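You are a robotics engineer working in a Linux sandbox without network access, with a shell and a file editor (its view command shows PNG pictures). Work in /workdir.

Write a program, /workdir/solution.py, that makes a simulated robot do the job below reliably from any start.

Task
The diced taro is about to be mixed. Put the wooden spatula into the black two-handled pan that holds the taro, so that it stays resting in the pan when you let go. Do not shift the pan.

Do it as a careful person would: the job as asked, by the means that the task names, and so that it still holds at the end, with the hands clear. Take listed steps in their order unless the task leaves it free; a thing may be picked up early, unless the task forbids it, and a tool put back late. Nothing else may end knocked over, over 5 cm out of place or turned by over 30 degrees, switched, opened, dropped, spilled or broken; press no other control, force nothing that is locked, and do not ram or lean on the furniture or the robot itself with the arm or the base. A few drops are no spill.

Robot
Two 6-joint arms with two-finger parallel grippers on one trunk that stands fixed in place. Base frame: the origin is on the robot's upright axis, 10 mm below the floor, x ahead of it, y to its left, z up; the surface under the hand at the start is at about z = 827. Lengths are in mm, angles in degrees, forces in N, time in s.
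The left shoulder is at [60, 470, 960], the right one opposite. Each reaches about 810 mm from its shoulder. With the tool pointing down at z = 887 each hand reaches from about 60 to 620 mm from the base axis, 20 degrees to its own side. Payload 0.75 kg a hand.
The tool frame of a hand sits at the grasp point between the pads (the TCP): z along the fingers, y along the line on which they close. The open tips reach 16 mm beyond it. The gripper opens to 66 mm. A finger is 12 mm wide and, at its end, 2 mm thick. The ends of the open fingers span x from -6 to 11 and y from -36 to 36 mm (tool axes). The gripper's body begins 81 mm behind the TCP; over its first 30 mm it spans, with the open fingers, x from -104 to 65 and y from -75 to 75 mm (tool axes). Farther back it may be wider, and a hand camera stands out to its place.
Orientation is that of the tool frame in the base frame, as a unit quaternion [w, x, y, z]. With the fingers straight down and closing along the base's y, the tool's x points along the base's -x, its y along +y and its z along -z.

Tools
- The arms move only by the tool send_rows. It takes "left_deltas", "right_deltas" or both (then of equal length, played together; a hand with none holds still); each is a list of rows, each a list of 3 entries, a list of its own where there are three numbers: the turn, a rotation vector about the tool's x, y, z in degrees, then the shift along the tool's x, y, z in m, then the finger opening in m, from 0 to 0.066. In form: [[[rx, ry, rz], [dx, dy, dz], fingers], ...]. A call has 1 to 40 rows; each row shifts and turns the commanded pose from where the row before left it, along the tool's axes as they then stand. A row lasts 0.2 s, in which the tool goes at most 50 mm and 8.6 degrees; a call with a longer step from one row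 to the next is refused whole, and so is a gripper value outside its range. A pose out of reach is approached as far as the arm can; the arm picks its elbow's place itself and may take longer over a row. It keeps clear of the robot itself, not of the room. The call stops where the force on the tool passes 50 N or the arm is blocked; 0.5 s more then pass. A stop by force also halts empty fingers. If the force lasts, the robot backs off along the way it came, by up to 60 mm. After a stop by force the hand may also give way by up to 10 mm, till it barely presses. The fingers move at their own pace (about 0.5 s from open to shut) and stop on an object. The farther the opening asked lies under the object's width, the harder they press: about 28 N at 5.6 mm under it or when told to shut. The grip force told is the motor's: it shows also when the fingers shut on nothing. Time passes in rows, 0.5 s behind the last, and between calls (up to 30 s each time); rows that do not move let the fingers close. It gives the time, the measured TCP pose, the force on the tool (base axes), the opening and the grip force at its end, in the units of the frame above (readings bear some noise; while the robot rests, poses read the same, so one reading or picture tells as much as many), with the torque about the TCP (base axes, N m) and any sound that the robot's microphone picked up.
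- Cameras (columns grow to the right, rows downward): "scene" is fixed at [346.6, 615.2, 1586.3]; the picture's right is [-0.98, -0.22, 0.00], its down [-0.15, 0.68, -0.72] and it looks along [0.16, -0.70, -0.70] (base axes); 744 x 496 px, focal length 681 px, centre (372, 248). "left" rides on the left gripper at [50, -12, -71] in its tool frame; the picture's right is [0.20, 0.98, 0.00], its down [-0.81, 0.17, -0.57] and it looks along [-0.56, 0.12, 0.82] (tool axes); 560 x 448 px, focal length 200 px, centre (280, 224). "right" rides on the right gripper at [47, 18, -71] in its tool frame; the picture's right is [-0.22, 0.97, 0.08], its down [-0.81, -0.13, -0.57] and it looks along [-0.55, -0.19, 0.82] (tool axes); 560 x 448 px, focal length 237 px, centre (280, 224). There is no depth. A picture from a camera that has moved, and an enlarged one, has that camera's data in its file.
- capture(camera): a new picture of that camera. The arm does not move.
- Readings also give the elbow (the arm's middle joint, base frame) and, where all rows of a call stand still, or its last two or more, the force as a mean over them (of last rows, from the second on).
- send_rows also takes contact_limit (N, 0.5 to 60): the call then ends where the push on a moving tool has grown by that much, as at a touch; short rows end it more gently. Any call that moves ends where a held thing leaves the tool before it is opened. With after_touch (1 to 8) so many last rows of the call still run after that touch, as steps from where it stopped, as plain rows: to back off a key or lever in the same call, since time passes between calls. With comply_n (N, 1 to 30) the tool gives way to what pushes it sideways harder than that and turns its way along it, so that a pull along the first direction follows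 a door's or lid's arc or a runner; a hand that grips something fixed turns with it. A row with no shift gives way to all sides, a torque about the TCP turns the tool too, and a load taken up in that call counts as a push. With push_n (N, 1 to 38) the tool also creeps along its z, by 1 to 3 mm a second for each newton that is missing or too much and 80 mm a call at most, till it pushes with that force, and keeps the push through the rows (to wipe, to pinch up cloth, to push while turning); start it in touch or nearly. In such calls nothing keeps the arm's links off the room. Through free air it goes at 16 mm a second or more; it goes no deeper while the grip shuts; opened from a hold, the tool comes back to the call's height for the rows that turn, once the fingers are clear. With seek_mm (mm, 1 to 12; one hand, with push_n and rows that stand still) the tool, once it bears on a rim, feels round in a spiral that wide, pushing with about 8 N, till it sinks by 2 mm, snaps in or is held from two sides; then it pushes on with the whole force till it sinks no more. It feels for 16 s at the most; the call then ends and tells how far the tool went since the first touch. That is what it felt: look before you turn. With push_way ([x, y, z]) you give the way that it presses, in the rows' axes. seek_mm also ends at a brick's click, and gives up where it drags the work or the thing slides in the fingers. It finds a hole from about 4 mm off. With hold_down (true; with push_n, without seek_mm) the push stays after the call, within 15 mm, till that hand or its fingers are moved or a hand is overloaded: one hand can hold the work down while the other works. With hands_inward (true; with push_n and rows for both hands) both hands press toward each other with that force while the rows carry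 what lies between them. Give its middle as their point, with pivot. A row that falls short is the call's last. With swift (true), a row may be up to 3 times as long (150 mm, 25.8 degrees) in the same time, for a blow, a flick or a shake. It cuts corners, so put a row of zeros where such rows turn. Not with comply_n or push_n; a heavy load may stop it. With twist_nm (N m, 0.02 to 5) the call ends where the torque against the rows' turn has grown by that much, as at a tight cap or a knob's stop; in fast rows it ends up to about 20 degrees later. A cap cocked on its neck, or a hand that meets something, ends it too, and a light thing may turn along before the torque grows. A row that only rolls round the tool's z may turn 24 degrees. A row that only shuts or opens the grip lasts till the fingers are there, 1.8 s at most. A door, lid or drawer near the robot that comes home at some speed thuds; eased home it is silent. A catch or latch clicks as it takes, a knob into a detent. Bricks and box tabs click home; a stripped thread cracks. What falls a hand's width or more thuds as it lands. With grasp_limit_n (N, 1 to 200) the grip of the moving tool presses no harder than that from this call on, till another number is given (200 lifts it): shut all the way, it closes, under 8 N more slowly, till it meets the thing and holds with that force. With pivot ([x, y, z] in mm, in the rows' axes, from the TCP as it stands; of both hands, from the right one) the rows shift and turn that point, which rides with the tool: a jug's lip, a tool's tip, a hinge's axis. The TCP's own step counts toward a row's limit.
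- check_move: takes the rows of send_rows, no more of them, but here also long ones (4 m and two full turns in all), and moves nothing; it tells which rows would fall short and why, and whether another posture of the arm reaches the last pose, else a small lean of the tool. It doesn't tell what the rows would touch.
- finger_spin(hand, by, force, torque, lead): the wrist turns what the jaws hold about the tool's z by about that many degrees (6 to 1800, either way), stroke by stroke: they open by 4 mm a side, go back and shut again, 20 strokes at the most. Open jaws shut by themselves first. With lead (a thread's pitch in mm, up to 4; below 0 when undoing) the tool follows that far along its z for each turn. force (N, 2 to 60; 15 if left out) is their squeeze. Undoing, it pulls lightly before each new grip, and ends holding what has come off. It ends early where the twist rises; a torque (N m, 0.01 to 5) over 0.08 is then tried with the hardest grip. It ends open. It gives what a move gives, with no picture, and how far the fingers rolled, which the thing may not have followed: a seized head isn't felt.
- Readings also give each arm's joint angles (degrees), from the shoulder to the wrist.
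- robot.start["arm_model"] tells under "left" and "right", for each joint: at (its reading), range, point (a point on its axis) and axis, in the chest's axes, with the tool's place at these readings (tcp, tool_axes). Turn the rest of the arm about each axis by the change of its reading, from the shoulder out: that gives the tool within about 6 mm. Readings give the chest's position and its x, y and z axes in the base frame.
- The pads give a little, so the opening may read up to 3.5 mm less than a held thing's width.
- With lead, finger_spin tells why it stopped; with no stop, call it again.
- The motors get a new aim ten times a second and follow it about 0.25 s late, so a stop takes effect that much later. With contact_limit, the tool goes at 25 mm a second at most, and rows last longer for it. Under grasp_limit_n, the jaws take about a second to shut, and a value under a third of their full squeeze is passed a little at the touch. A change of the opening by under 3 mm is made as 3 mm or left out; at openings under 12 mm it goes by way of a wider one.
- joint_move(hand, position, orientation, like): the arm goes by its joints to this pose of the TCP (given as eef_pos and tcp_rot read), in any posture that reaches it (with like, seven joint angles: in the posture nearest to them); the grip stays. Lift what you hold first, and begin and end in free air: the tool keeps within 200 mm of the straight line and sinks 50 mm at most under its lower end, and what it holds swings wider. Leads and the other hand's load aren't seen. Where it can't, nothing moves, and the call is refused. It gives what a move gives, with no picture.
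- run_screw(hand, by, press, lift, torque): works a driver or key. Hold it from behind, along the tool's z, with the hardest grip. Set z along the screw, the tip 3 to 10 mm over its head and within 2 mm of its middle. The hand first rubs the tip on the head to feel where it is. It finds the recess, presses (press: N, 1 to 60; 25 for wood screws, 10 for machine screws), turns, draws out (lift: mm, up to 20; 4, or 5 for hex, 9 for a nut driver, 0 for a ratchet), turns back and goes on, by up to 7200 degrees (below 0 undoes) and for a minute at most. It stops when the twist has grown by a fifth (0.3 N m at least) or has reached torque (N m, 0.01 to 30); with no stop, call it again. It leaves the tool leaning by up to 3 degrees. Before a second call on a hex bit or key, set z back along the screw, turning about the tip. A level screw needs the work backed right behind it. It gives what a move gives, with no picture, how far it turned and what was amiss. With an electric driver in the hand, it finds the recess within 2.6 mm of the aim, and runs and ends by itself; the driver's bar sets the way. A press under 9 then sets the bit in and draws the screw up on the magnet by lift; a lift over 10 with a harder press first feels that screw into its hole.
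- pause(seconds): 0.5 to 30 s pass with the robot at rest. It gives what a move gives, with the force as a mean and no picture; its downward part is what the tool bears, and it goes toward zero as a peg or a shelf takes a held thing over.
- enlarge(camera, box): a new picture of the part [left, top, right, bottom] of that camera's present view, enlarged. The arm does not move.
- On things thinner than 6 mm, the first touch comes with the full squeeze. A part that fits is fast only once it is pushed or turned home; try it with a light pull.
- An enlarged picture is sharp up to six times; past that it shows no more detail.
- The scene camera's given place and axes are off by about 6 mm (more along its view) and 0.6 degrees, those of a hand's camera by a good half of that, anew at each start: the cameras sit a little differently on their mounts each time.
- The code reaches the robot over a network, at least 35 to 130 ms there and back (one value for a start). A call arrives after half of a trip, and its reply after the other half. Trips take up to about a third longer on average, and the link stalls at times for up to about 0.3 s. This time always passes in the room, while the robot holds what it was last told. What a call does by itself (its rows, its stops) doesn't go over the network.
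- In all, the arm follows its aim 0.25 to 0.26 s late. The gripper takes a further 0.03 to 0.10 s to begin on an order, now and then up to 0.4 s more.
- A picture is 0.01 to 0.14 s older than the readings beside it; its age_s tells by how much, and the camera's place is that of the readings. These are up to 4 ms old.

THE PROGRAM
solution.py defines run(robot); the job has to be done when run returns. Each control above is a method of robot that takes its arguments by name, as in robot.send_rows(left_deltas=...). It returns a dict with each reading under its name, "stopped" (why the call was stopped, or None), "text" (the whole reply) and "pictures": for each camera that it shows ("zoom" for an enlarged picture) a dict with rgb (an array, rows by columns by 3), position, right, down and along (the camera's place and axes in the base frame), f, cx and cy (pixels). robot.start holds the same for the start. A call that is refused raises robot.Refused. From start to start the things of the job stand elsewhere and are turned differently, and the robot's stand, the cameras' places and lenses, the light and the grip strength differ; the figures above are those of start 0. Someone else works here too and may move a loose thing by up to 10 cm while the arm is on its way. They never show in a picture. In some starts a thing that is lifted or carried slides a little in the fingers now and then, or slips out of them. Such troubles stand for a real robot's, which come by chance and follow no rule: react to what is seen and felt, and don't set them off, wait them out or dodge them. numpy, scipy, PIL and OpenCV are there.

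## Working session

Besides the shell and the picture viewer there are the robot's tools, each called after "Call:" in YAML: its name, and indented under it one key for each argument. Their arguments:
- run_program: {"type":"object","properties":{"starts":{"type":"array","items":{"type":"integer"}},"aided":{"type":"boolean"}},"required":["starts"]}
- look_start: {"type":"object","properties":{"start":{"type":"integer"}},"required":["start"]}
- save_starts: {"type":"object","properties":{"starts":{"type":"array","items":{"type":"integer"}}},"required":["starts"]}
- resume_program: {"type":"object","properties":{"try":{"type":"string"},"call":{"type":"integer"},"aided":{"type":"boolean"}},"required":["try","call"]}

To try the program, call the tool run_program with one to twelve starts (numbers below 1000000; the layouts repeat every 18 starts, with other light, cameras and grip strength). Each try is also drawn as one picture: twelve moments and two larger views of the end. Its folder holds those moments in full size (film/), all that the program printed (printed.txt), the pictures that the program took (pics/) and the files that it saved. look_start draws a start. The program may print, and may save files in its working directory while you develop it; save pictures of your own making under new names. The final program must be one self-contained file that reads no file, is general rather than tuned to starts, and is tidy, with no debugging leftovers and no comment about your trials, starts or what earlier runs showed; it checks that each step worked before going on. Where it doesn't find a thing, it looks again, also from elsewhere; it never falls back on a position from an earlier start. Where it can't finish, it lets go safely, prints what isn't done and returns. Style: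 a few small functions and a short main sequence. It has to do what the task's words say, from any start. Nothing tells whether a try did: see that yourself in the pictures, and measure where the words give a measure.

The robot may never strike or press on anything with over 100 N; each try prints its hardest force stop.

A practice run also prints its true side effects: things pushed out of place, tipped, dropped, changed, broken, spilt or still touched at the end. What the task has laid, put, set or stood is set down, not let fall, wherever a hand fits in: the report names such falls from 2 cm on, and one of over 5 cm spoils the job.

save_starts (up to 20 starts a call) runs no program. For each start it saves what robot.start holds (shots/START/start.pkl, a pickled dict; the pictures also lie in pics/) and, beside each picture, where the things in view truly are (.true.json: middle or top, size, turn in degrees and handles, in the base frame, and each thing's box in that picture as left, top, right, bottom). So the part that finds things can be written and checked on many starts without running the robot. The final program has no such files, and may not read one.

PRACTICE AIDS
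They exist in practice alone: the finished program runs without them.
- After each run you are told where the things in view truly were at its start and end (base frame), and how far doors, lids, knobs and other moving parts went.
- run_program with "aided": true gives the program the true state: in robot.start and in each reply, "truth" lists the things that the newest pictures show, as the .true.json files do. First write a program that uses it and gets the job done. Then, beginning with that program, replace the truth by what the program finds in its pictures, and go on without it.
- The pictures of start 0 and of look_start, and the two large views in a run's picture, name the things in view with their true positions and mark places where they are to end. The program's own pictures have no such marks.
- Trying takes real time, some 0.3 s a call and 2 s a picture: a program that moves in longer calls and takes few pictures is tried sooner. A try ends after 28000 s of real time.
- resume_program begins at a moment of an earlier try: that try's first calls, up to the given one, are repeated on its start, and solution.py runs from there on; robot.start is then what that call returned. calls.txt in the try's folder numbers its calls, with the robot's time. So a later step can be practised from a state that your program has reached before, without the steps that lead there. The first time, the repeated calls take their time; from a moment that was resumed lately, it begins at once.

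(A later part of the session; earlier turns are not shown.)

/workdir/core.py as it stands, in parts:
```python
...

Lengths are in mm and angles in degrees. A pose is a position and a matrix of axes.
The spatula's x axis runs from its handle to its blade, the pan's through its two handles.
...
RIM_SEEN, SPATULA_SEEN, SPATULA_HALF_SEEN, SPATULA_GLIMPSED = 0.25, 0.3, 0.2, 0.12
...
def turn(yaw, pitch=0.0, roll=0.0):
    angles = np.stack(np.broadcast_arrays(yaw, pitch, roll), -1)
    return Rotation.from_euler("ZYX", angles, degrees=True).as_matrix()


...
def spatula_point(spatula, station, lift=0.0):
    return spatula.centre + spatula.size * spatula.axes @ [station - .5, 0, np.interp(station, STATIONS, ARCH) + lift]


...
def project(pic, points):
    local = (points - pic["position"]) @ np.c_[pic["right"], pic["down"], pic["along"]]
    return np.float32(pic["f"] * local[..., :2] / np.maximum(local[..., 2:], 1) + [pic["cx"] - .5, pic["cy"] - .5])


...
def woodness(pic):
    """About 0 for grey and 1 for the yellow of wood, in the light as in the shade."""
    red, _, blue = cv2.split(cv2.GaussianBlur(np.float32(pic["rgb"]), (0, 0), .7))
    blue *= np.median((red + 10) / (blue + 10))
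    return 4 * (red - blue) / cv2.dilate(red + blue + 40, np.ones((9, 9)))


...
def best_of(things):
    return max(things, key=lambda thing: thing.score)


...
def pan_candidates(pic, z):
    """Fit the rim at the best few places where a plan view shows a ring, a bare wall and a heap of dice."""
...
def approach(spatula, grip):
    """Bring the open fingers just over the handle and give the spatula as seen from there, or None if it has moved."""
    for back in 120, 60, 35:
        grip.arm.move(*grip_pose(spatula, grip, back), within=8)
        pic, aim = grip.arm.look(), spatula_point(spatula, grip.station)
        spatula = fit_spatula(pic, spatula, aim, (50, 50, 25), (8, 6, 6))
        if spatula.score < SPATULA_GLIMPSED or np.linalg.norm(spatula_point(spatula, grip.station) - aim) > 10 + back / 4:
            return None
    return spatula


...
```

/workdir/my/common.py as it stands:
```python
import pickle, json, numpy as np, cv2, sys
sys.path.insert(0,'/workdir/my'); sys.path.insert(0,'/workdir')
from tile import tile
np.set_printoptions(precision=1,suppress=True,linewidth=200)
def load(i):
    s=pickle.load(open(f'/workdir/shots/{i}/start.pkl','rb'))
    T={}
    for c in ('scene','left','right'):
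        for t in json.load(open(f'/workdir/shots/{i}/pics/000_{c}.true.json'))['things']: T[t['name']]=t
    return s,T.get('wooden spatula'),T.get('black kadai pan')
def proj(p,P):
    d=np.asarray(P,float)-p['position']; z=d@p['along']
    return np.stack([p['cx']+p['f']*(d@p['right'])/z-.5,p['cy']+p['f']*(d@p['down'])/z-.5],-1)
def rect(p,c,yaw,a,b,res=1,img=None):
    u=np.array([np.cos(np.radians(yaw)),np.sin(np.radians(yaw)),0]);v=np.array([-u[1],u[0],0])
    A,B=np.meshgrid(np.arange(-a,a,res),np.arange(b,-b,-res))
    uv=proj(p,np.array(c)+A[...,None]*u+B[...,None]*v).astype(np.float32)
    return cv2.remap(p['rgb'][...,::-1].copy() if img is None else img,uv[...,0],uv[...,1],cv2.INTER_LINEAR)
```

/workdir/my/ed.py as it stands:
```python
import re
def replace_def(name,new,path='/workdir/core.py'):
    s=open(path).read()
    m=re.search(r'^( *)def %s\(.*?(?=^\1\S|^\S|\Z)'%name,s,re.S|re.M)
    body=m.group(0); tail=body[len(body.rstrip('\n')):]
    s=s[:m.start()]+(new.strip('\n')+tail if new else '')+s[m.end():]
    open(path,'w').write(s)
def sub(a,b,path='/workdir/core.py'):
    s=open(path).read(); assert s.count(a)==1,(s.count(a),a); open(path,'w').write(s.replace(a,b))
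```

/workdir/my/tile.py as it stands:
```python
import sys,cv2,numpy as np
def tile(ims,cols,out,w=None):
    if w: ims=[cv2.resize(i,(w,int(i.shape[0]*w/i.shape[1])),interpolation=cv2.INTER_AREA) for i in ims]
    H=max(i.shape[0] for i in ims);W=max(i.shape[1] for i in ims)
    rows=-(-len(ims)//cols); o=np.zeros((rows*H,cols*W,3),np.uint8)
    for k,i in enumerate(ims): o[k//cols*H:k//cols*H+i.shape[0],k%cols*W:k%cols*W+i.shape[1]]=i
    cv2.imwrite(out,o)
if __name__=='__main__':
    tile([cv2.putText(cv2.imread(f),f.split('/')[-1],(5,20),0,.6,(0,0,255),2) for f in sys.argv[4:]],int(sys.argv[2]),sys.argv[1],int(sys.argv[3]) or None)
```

Call:
run_program:
  starts: [1008,1009,1010,1011,1012,1013,1014,1015,1016,1017,1018,1019]

```text
start 1008: the program ran to its end; ended at 185 s after 181 calls; force stops 0; side effects: none; picture: runs/017_start1008/film.png
truly, at the start (base frame, mm): wooden spatula middle [409.0, -100.0, 835.0], turned 93.0 degrees; black kadai pan middle [684.0, 140.0, 902.0], turned -84.0 degrees; front right burner knob middle [544.0, 217.0, 841.0], turned to 0.0 degrees (shut 0.0, open 180.0); back right burner knob middle [536.0, 296.0, 841.0], turned to 0.0 degrees (shut 0.0, open 180.0)
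truly, at the end (base frame, mm): wooden spatula middle [639.0, 182.0, 919.0], turned -47.0 degrees; black kadai pan middle [684.0, 140.0, 902.0], turned -84.0 degrees; back right burner knob middle [536.0, 296.0, 841.0], turned to 0.0 degrees (shut 0.0, open 180.0)
truly, parts that move: front right burner knob turns from 0 (shut) to 180 (open) degrees: 0 at the start, 0 to 0 on the way, 0 at the end; back right burner knob turns from 0 (shut) to 180 (open) degrees: 0 at the start, 0 to 0 on the way, 0 at the end; middle burner knob turns from 0 (shut) to 180 (open) degrees: 0 at the start, 0 to 0 on the way, 0 at the end; back left burner knob turns from 0 (shut) to 180 (open) degrees: 0 at the start, 0 to 0 on the way, 0 at the end; front left burner knob turns from 0 (shut) to 180 (open) degrees: 0 at the start, 0 to 0 on the way, 0 at the end; top drawer slides from 0 (shut) to 444 (open) mm: 0 at the start, 0 to 0 on the way, 0 at the end; second drawer slides from 0 (shut) to 444 (open) mm: 0 at the start, 0 to 0 on the way, 0 at the end
The spatula rests in the pan.

start 1009: the program ran to its end; ended at 189 s after 174 calls; force stops 0; side effects: none; picture: runs/017_start1009/film.png
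truly, at the start (base frame, mm): wooden spatula middle [360.0, -108.0, 849.0], turned -171.0 degrees; black kadai pan middle [661.0, 160.0, 919.0], turned -89.0 degrees; front right burner knob middle [525.0, 251.0, 857.0], turned to 0.0 degrees (shut 0.0, open 180.0); steel cup of turmeric middle [568.0, -177.0, 859.0], turned -92.0 degrees; back right burner knob middle [523.0, 333.0, 857.0], turned to 0.0 degrees (shut 0.0, open 180.0)
truly, at the end (base frame, mm): wooden spatula middle [612.0, 209.0, 939.0], turned -46.0 degrees; black kadai pan middle [661.0, 160.0, 919.0], turned -89.0 degrees; front right burner knob middle [525.0, 251.0, 857.0], turned to 0.0 degrees (shut 0.0, open 180.0); back right burner knob middle [523.0, 333.0, 857.0], turned to 0.0 degrees (shut 0.0, open 180.0)
truly, parts that move: front right burner knob turns from 0 (shut) to 180 (open) degrees: 0 at the start, 0 to 0 on the way, 0 at the end; back right burner knob turns from 0 (shut) to 180 (open) degrees: 0 at the start, 0 to 0 on the way, 0 at the end; middle burner knob turns from 0 (shut) to 180 (open) degrees: 0 at the start, 0 to 0 on the way, 0 at the end; back left burner knob turns from 0 (shut) to 180 (open) degrees: 0 at the start, 0 to 0 on the way, 0 at the end; front left burner knob turns from 0 (shut) to 180 (open) degrees: 0 at the start, 0 to 0 on the way, 0 at the end; top drawer slides from 0 (shut) to 459 (open) mm: 0 at the start, 0 to 0 on the way, 0 at the end
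The spatula rests in the pan.

start 1010: the program ran to its end; ended at 177 s after 173 calls; force stops 0; side effects: none; picture: runs/017_start1010/film.png
truly, at the start (base frame, mm): wooden spatula middle [394.0, 87.0, 849.0], turned -165.0 degrees; black kadai pan middle [711.0, 182.0, 918.0], turned -94.0 degrees; kitchen scale tare button middle [532.0, -600.0, 859.0], slid to -0.0 (shut 0.0, open 2.0); front right burner knob middle [583.0, 284.0, 856.0], turned to 0.0 degrees (shut 0.0, open 180.0); kitchen scale middle [616.0, -548.0, 849.0], turned -91.0 degrees
truly, at the end (base frame, mm): wooden spatula middle [663.0, 235.0, 938.0], turned -51.0 degrees; black kadai pan middle [711.0, 182.0, 918.0], turned -94.0 degrees
truly, parts that move: kitchen scale tare button slides from 0 (shut) to 2 (open) mm: -0 at the start, -0 to -0 on the way, -0 at the end; front right burner knob turns from 0 (shut) to 180 (open) degrees: 0 at the start, 0 to 0 on the way, 0 at the end; back right burner knob turns from 0 (shut) to 180 (open) degrees: 0 at the start, 0 to 0 on the way, 0 at the end; middle burner knob turns from 0 (shut) to 180 (open) degrees: 0 at the start, 0 to 0 on the way, 0 at the end; back left burner knob turns from 0 (shut) to 180 (open) degrees: 0 at the start, 0 to 0 on the way, 0 at the end; front left burner knob turns from 0 (shut) to 180 (open) degrees: 0 at the start, 0 to 0 on the way, 0 at the end; second drawer slides from 0 (shut) to 457 (open) mm: 0 at the start, 0 to 0 on the way, 0 at the end; third drawer slides from 0 (shut) to 457 (open) mm: 0 at the start, 0 to 0 on the way, 0 at the end
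The spatula rests in the pan.

start 1011: the program ran to its end; ended at 88 s after 90 calls; force stops 0; side effects: none; picture: runs/017_start1011/film.png
truly, at the start (base frame, mm): wooden spatula middle [363.0, 23.0, 820.0], turned -51.0 degrees; black kadai pan middle [638.0, 190.0, 887.0], turned -86.0 degrees; front right burner knob middle [501.0, 271.0, 827.0], turned to 0.0 degrees (shut 0.0, open 180.0); back right burner knob middle [496.0, 350.0, 827.0], turned to 0.0 degrees (shut 0.0, open 180.0); middle burner knob middle [490.0, 429.0, 827.0], turned to 0.0 degrees (shut 0.0, open 180.0)
truly, at the end (base frame, mm): wooden spatula middle [593.0, 230.0, 906.0], turned -43.0 degrees; black kadai pan middle [638.0, 190.0, 887.0], turned -86.0 degrees; front right burner knob middle [501.0, 271.0, 827.0], turned to 0.0 degrees (shut 0.0, open 180.0); back right burner knob middle [496.0, 350.0, 827.0], turned to 0.0 degrees (shut 0.0, open 180.0)
truly, parts that move: front right burner knob turns from 0 (shut) to 180 (open) degrees: 0 at the start, 0 to 0 on the way, 0 at the end; back right burner knob turns from 0 (shut) to 180 (open) degrees: 0 at the start, 0 to 0 on the way, 0 at the end; middle burner knob turns from 0 (shut) to 180 (open) degrees: 0 at the start, 0 to 0 on the way, 0 at the end; back left burner knob turns from 0 (shut) to 180 (open) degrees: 0 at the start, 0 to 0 on the way, 0 at the end; front left burner knob turns from 0 (shut) to 180 (open) degrees: 0 at the start, 0 to 0 on the way, 0 at the end; top drawer slides from 0 (shut) to 443 (open) mm: 0 at the start, 0 to 0 on the way, 0 at the end; second drawer slides from 0 (shut) to 443 (open) mm: 0 at the start, 0 to 0 on the way, 0 at the end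; third drawer slides from 0 (shut) to 443 (open) mm: 0 at the start, 0 to 0 on the way, 0 at the end
The spatula rests in the pan.

start 1012: the program ran to its end; ended at 187 s after 176 calls; force stops 0; side effects: none; picture: runs/017_start1012/film.png
truly, at the start (base frame, mm): wooden spatula middle [463.0, -83.0, 840.0], turned 179.0 degrees; black kadai pan middle [693.0, 181.0, 909.0], turned -84.0 degrees; front right burner knob middle [550.0, 259.0, 847.0], turned to 0.0 degrees (shut 0.0, open 180.0); back right burner knob middle [541.0, 340.0, 847.0], turned to 0.0 degrees (shut 0.0, open 180.0); middle burner knob middle [533.0, 421.0, 847.0], turned to 0.0 degrees (shut 0.0, open 180.0)
truly, at the end (base frame, mm): wooden spatula middle [632.0, 231.0, 930.0], turned -40.0 degrees; black kadai pan middle [693.0, 181.0, 909.0], turned -84.0 degrees; oven temperature dial middle [289.0, 222.0, 731.0], turned to 0.0 degrees (shut 0.0, open 260.0)
truly, parts that move: front right burner knob turns from 0 (shut) to 180 (open) degrees: 0 at the start, 0 to 0 on the way, 0 at the end; back right burner knob turns from 0 (shut) to 180 (open) degrees: 0 at the start, 0 to 0 on the way, 0 at the end; middle burner knob turns from 0 (shut) to 180 (open) degrees: 0 at the start, 0 to 0 on the way, 0 at the end; back left burner knob turns from 0 (shut) to 180 (open) degrees: 0 at the start, 0 to 0 on the way, 0 at the end; front left burner knob turns from 0 (shut) to 180 (open) degrees: 0 at the start, 0 to 0 on the way, 0 at the end; top drawer slides from 0 (shut) to 455 (open) mm: 0 at the start, 0 to 0 on the way, 0 at the end; second drawer slides from 0 (shut) to 455 (open) mm: 0 at the start, 0 to 0 on the way, 0 at the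 end; oven temperature dial turns from 0 (shut) to 260 (open) degrees: 0 at the start, 0 to 0 on the way, 0 at the end
The spatula rests in the pan.

start 1013: the program ran to its end; ended at 247 s after 222 calls; force stops 0; side effects: none; picture: runs/017_start1013/film.png
truly, at the start (base frame, mm): wooden spatula middle [336.0, -138.0, 839.0], turned 146.0 degrees; black kadai pan middle [658.0, 124.0, 908.0], turned -89.0 degrees; front right burner knob middle [524.0, 215.0, 847.0], turned to 0.0 degrees (shut 0.0, open 180.0); back right burner knob middle [523.0, 296.0, 847.0], turned to 0.0 degrees (shut 0.0, open 180.0); steel cup of turmeric middle [571.0, -209.0, 849.0], turned -136.0 degrees
truly, at the end (base frame, mm): wooden spatula middle [614.0, 186.0, 929.0], turned -45.0 degrees; black kadai pan middle [658.0, 124.0, 908.0], turned -89.0 degrees; back right burner knob middle [523.0, 296.0, 847.0], turned to 0.0 degrees (shut 0.0, open 180.0); front right burner knob middle [524.0, 215.0, 847.0], turned to 0.0 degrees (shut 0.0, open 180.0); middle burner knob middle [522.0, 377.0, 847.0], turned to 0.0 degrees (shut 0.0, open 180.0)
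truly, parts that move: front right burner knob turns from 0 (shut) to 180 (open) degrees: 0 at the start, 0 to 0 on the way, 0 at the end; back right burner knob turns from 0 (shut) to 180 (open) degrees: 0 at the start, 0 to 0 on the way, 0 at the end; middle burner knob turns from 0 (shut) to 180 (open) degrees: 0 at the start, 0 to 0 on the way, 0 at the end; back left burner knob turns from 0 (shut) to 180 (open) degrees: 0 at the start, 0 to 0 on the way, 0 at the end; front left burner knob turns from 0 (shut) to 180 (open) degrees: 0 at the start, 0 to 0 on the way, 0 at the end; top drawer slides from 0 (shut) to 451 (open) mm: 0 at the start, 0 to 0 on the way, 0 at the end; second drawer slides from 0 (shut) to 451 (open) mm: 0 at the start, 0 to 0 on the way, 0 at the end
Setback: stopped in row 1 (right hand): the held thing left the tool; the commanded pose is now the measured one
The spatula rests in the pan.

start 1014: the program ran to its end; ended at 249 s after 227 calls; force stops 0; side effects: none; picture: runs/017_start1014/film.png
truly, at the start (base frame, mm): wooden spatula middle [384.0, 79.0, 813.0], turned -120.0 degrees; black kadai pan middle [711.0, 177.0, 879.0], turned -96.0 degrees; kitchen scale tare button middle [512.0, -565.0, 823.0], slid to -0.0 (shut 0.0, open 2.0); front right burner knob middle [592.0, 280.0, 820.0], turned to 0.0 degrees (shut 0.0, open 180.0)
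truly, at the end (base frame, mm): wooden spatula middle [653.0, 217.0, 897.0], turned -61.0 degrees; black kadai pan middle [711.0, 177.0, 879.0], turned -96.0 degrees
truly, parts that move: kitchen scale tare button slides from 0 (shut) to 2 (open) mm: -0 at the start, -0 to -0 on the way, -0 at the end; front right burner knob turns from 0 (shut) to 180 (open) degrees: 0 at the start, 0 to 0 on the way, 0 at the end; back right burner knob turns from 0 (shut) to 180 (open) degrees: 0 at the start, 0 to 0 on the way, 0 at the end; middle burner knob turns from 0 (shut) to 180 (open) degrees: 0 at the start, 0 to 0 on the way, 0 at the end; back left burner knob turns from 0 (shut) to 180 (open) degrees: 0 at the start, 0 to 0 on the way, 0 at the end; front left burner knob turns from 0 (shut) to 180 (open) degrees: 0 at the start, 0 to 0 on the way, 0 at the end; top drawer slides from 0 (shut) to 439 (open) mm: 0 at the start, 0 to 0 on the way, 0 at the end; second drawer slides from 0 (shut) to 439 (open) mm: 0 at the start, 0 to 0 on the way, 0 at the end
Setback: stopped in row 5 (left hand): the held thing left the tool; the commanded pose is now the measured one
The spatula rests in the pan.

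start 1015: the program ran to its end; ended at 187 s after 169 calls; force stops 0; side effects: none; picture: runs/017_start1015/film.png
truly, at the start (base frame, mm): wooden spatula middle [342.0, 89.0, 838.0], turned 91.0 degrees; black kadai pan middle [724.0, 160.0, 907.0], turned -91.0 degrees; front right burner knob middle [592.0, 256.0, 845.0], turned to 0.0 degrees (shut 0.0, open 180.0); back right burner knob middle [594.0, 338.0, 845.0], turned to 0.0 degrees (shut 0.0, open 180.0); steel spoon rest middle [601.0, -398.0, 839.0], turned 5.0 degrees
truly, at the end (base frame, mm): wooden spatula middle [682.0, 216.0, 927.0], turned -51.0 degrees; black kadai pan middle [724.0, 160.0, 907.0], turned -91.0 degrees
truly, parts that move: front right burner knob turns from 0 (shut) to 180 (open) degrees: 0 at the start, 0 to 0 on the way, 0 at the end; back right burner knob turns from 0 (shut) to 180 (open) degrees: 0 at the start, 0 to 0 on the way, 0 at the end; middle burner knob turns from 0 (shut) to 180 (open) degrees: 0 at the start, 0 to 0 on the way, 0 at the end; back left burner knob turns from 0 (shut) to 180 (open) degrees: 0 at the start, 0 to 0 on the way, 0 at the end; front left burner knob turns from 0 (shut) to 180 (open) degrees: 0 at the start, 0 to 0 on the way, 0 at the end; top drawer slides from 0 (shut) to 456 (open) mm: 0 at the start, 0 to 0 on the way, 0 at the end; second drawer slides from 0 (shut) to 456 (open) mm: 0 at the start, 0 to 0 on the way, 0 at the end; oven door turns from 0 (shut) to 88 (open) degrees: -0 at the start, -0 to -0 on the way, -0 at the end
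The spatula rests in the pan.

start 1016: the program ran to its end; ended at 185 s after 181 calls; force stops 0; side effects: none; picture: runs/017_start1016/film.png
truly, at the start (base frame, mm): wooden spatula middle [306.0, -86.0, 845.0], turned 63.0 degrees; black kadai pan middle [636.0, 126.0, 913.0], turned -89.0 degrees; front right burner knob middle [500.0, 216.0, 851.0], turned to 0.0 degrees (shut 0.0, open 180.0); back right burner knob middle [498.0, 297.0, 851.0], turned to 0.0 degrees (shut 0.0, open 180.0)
truly, at the end (base frame, mm): wooden spatula middle [592.0, 172.0, 932.0], turned -45.0 degrees; black kadai pan middle [636.0, 126.0, 913.0], turned -89.0 degrees; back right burner knob middle [498.0, 297.0, 851.0], turned to 0.0 degrees (shut 0.0, open 180.0); front right burner knob middle [500.0, 216.0, 851.0], turned to 0.0 degrees (shut 0.0, open 180.0); middle burner knob middle [496.0, 379.0, 851.0], turned to 0.0 degrees (shut 0.0, open 180.0)
truly, parts that move: front right burner knob turns from 0 (shut) to 180 (open) degrees: 0 at the start, 0 to 0 on the way, 0 at the end; back right burner knob turns from 0 (shut) to 180 (open) degrees: 0 at the start, 0 to 0 on the way, 0 at the end; middle burner knob turns from 0 (shut) to 180 (open) degrees: 0 at the start, 0 to 0 on the way, 0 at the end; back left burner knob turns from 0 (shut) to 180 (open) degrees: 0 at the start, 0 to 0 on the way, 0 at the end; front left burner knob turns from 0 (shut) to 180 (open) degrees: 0 at the start, 0 to 0 on the way, 0 at the end; top drawer slides from 0 (shut) to 455 (open) mm: 0 at the start, 0 to 0 on the way, 0 at the end
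The spatula rests in the pan.

start 1017: the program ran to its end; ended at 166 s after 168 calls; force stops 0; side effects: none; picture: runs/017_start1017/film.png
truly, at the start (base frame, mm): wooden spatula middle [358.0, 53.0, 834.0], turned -124.0 degrees; black kadai pan middle [722.0, 172.0, 902.0], turned -97.0 degrees; kitchen scale tare button middle [511.0, -590.0, 844.0], slid to -0.0 (shut 0.0, open 2.0); front right burner knob middle [601.0, 279.0, 841.0], turned to 0.0 degrees (shut 0.0, open 180.0); kitchen scale middle [596.0, -543.0, 834.0], turned -94.0 degrees
truly, at the end (base frame, mm): wooden spatula middle [692.0, 219.0, 919.0], turned -56.0 degrees; black kadai pan middle [723.0, 172.0, 902.0], turned -96.0 degrees
truly, parts that move: kitchen scale tare button slides from 0 (shut) to 2 (open) mm: -0 at the start, -0 to -0 on the way, -0 at the end; front right burner knob turns from 0 (shut) to 180 (open) degrees: 0 at the start, 0 to 0 on the way, 0 at the end; back right burner knob turns from 0 (shut) to 180 (open) degrees: 0 at the start, 0 to 0 on the way, 0 at the end; middle burner knob turns from 0 (shut) to 180 (open) degrees: 0 at the start, 0 to 0 on the way, 0 at the end; back left burner knob turns from 0 (shut) to 180 (open) degrees: 0 at the start, 0 to 0 on the way, 0 at the end; front left burner knob turns from 0 (shut) to 180 (open) degrees: 0 at the start, 0 to 0 on the way, 0 at the end; top drawer slides from 0 (shut) to 451 (open) mm: 0 at the start, 0 to 0 on the way, 0 at the end; second drawer slides from 0 (shut) to 451 (open) mm: 0 at the start, 0 to 0 on the way, 0 at the end
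The spatula rests in the pan.

start 1018: the program ran to its end; ended at 172 s after 173 calls; force stops 0; side effects: none; picture: runs/017_start1018/film.png
truly, at the start (base frame, mm): wooden spatula middle [422.0, -72.0, 823.0], turned -121.0 degrees; black kadai pan middle [727.0, 151.0, 889.0], turned -97.0 degrees; front right burner knob middle [609.0, 256.0, 830.0], turned to 0.0 degrees (shut 0.0, open 180.0)
truly, at the end (base frame, mm): wooden spatula middle [685.0, 202.0, 909.0], turned -54.0 degrees; black kadai pan middle [727.0, 151.0, 889.0], turned -97.0 degrees
truly, parts that move: front right burner knob turns from 0 (shut) to 180 (open) degrees: 0 at the start, 0 to 0 on the way, 0 at the end; back right burner knob turns from 0 (shut) to 180 (open) degrees: 0 at the start, 0 to 0 on the way, 0 at the end; middle burner knob turns from 0 (shut) to 180 (open) degrees: 0 at the start, 0 to 0 on the way, 0 at the end; back left burner knob turns from 0 (shut) to 180 (open) degrees: 0 at the start, 0 to 0 on the way, 0 at the end; top drawer slides from 0 (shut) to 440 (open) mm: 0 at the start, 0 to 0 on the way, 0 at the end; front left burner knob turns from 0 (shut) to 180 (open) degrees: 0 at the start, 0 to 0 on the way, 0 at the end
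The spatula rests in the pan.

start 1019: the program ran to its end; ended at 103 s after 91 calls; force stops 0; side effects: none; picture: runs/017_start1019/film.png
truly, at the start (base frame, mm): wooden spatula middle [412.0, -27.0, 814.0], turned -69.0 degrees; black kadai pan middle [736.0, 188.0, 881.0], turned -97.0 degrees; steel cup of turmeric middle [598.0, -157.0, 823.0], turned -104.0 degrees; front right burner knob middle [618.0, 293.0, 821.0], turned to 0.0 degrees (shut 0.0, open 180.0)
truly, at the end (base frame, mm): wooden spatula middle [701.0, 230.0, 898.0], turned -53.0 degrees; black kadai pan middle [737.0, 188.0, 881.0], turned -97.0 degrees
truly, parts that move: front right burner knob turns from 0 (shut) to 180 (open) degrees: 0 at the start, 0 to 0 on the way, 0 at the end; back right burner knob turns from 0 (shut) to 180 (open) degrees: 0 at the start, 0 to 0 on the way, 0 at the end; middle burner knob turns from 0 (shut) to 180 (open) degrees: 0 at the start, 0 to 0 on the way, 0 at the end; back left burner knob turns from 0 (shut) to 180 (open) degrees: 0 at the start, 0 to 0 on the way, 0 at the end; front left burner knob turns from 0 (shut) to 180 (open) degrees: 0 at the start, 0 to 0 on the way, 0 at the end; top drawer slides from 0 (shut) to 441 (open) mm: 0 at the start, 0 to 0 on the way, 0 at the end; second drawer slides from 0 (shut) to 441 (open) mm: 0 at the start, 0 to 0 on the way, 0 at the end; third drawer slides from 0 (shut) to 441 (open) mm: 0 at the start, 0 to 0 on the way, 0 at the end
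The spatula rests in the pan.
```

```bash
cd /workdir/my && cat > ends.py <<'E'
from common import *
import core, glob
from core import *
ims=[]
def rd(f):
    j=json.load(open(f[:-4]+'.json')); 
    return j, cv2.imread(f)
for d in sorted(sum((glob.glob(f'/workdir/runs/{p}_*') for p in sys.argv[1:]),[])):
    fs=sorted(glob.glob(d+'/pics/*_scene.png')); j,a=rd(fs[0]); _,b=rd(fs[-1])
    if 'position' not in j: print(j); break
    pic={k:(np.array(v) if isinstance(v,list) else v) for k,v in j.items()}; pic['rgb']=a[...,::-1]
    rim=best_of(pan_candidates(pic,930)); u,v=project(pic,rim.centre).astype(int)
    ring=project(pic,rim.centre+rim.size*turn(np.arange(0,360,2))[:,:,0]@rim.axes.T)
    m=np.zeros(a.shape[:2],np.uint8); cv2.polylines(m,[np.int32(ring)],True,255,9)
    pb=dict(pic,rgb=b[...,::-1]); m[cv2.dilate(np.uint8(woodness(pb)>.3),np.ones((15,15)))>0]=0
    W=np.eye(2,3,dtype=np.float32)
    _,W=cv2.findTransformECC(cv2.cvtColor(a,6),cv2.cvtColor(b,6),W,cv2.MOTION_TRANSLATION,(3,100,1e-6),m,1)
    mm=np.hypot(*W[:,2])*np.linalg.norm(rim.centre-pic['position'])/pic['f']
    print(d.split('/')[-1],'pan shift %.1f mm'%mm)
    c=cv2.copyMakeBorder(b,200,200,200,200,0)[v+50:v+350,u+30:u+370]; c=cv2.resize(c,None,fx=1.3,fy=1.3)
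    cv2.putText(c,d.split('_')[-1],(5,20),0,.7,(0,0,255),2); ims.append(c)
tile(ims,4,'a.png',442)
E
python3 ends.py 017
```

```text
017_start1008 pan shift 0.0 mm
017_start1009 pan shift 0.0 mm
017_start1010 pan shift 0.0 mm
017_start1011 pan shift 0.1 mm
017_start1012 pan shift 0.0 mm
017_start1013 pan shift 0.1 mm
017_start1014 pan shift 0.1 mm
017_start1015 pan shift 0.1 mm
017_start1016 pan shift 0.0 mm
017_start1017 pan shift 0.3 mm
017_start1018 pan shift 0.0 mm
017_start1019 pan shift 0.1 mm
```

View /workdir/my/a.png

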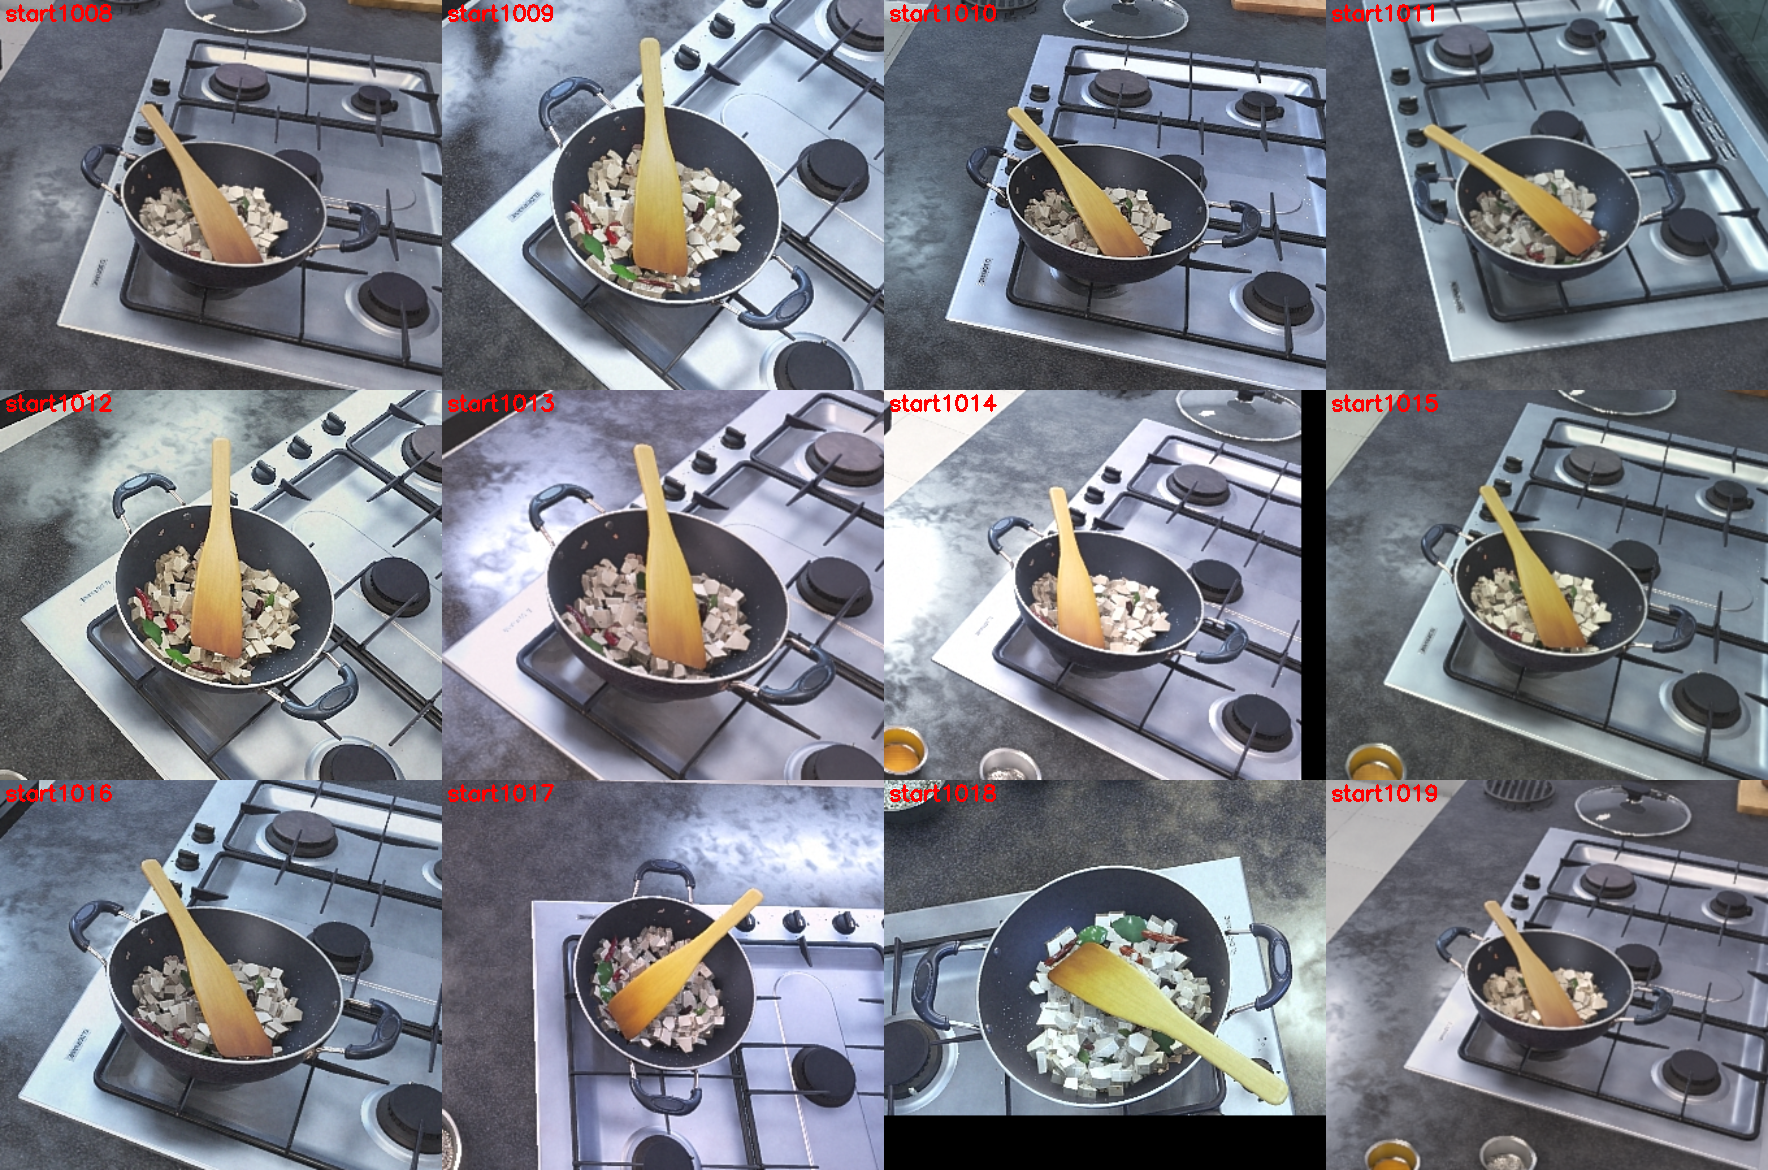

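```bash
cd /workdir/my && cat > e11.py <<'E'
from ed import *
sub('''        if spatula.score < SPATULA_GLIMPSED or np.linalg.norm(spatula_point(spatula, grip.station) - aim) > 10 + back / 4:
''','''        drift = np.linalg.norm(spatula_point(spatula, grip.station) - aim)
        if spatula.score < SPATULA_GLIMPSED or drift > 10 + back / 4:
''')
E
python3 e11.py; cd ..; cp core.py solution.py; python3 - <<'E'
import ast,re,solution
s=open('/workdir/solution.py').read(); t=ast.parse(s)
names=[n.name for n in ast.walk(t) if isinstance(n,(ast.FunctionDef,ast.ClassDef))]+re.findall(r'\b[A-Z][A-Z_]{2,}\b',s)
print('unused:',[n for n in set(names) if len(re.findall(r'\b'+n+r'\b',s))<2], 'truth' in s, 'open(' in s)
E
sed -n 1,42p solution.py
```

```text
unused: ['CC_STAT_AREA', 'INTER_LINEAR', 'MORPH_GRADIENT', 'XYX', '__init__'] False False
"""Lay the wooden spatula in the pan: the blade on the taro, the handle on the rim.

Lengths are in mm and angles in degrees. A pose is a position and a matrix of axes.
The spatula's x axis runs from its handle to its blade, the pan's through its two handles.
"""
from collections import namedtuple
from itertools import product

import cv2
import numpy as np
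from scipy.optimize import differential_evolution
from scipy.spatial.transform import Rotation

Thing = namedtuple("Thing", "centre axes size score", defaults=[0.0])
Grip = namedtuple("Grip", "arm station lean flip")  # station: 0 at the handle's end, 1 at the blade's
Site = namedtuple("Site", "pan arm yaw skew views")
Plan = namedtuple("Plan", "grip goal height", defaults=[None, None])  # without a goal: straight into the pan

UP = np.array([0.0, 0.0, 1.0])
FINGERS_DOWN = np.diag([-1.0, 1.0, -1.0])
ARM_LENGTH, HAND_LENGTH = 605, 200  # shoulder to wrist, wrist to TCP
MOST_STRAIN = 1.04
PINCH = 11  # a flat thing is held this far beyond the TCP
HAND_HULL = np.array([*product((-104, 0, 65), (-75, 0, 75), (-81, -140)), *product([0], (-40, 40), (16, -30))])

# The pan's radius is a first guess. Its proportions are in radii, the spatula's in its own length.
PAN_RADIUS = 122
PAN_HANDLE_REACH, PAN_HANDLE_HALF_WIDTH, RIM_OVER_COUNTER, SPATULA_LENGTH = 1.47, 0.4, 0.88, 2.35
STATIONS = [0, .01, .04, .2, .37, .45, .53, .65, .76, .92, .97]
HALF_WIDTH = [.010, .028, .041, .040, .039, .046, .062, .087, .096, .102, .095]
ARCH = [-.014, -.014, -.013, -.001, .013, .016, .015, .007, -.003, -.018, -.023]
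HALF_THICKNESS = 0.014
HOLD_STATION, REST_STATION, REST_SLOPE = 0.19, 0.31, 17

# Least scores of a believable fit. From close by, the fingers and glare hide much of the spatula.
RIM_SEEN, SPATULA_SEEN, SPATULA_HALF_SEEN, SPATULA_GLIMPSED = 0.25, 0.3, 0.2, 0.12


class Setback(Exception):
    """A step did not work, and the job has to go on from a fresh look."""
```

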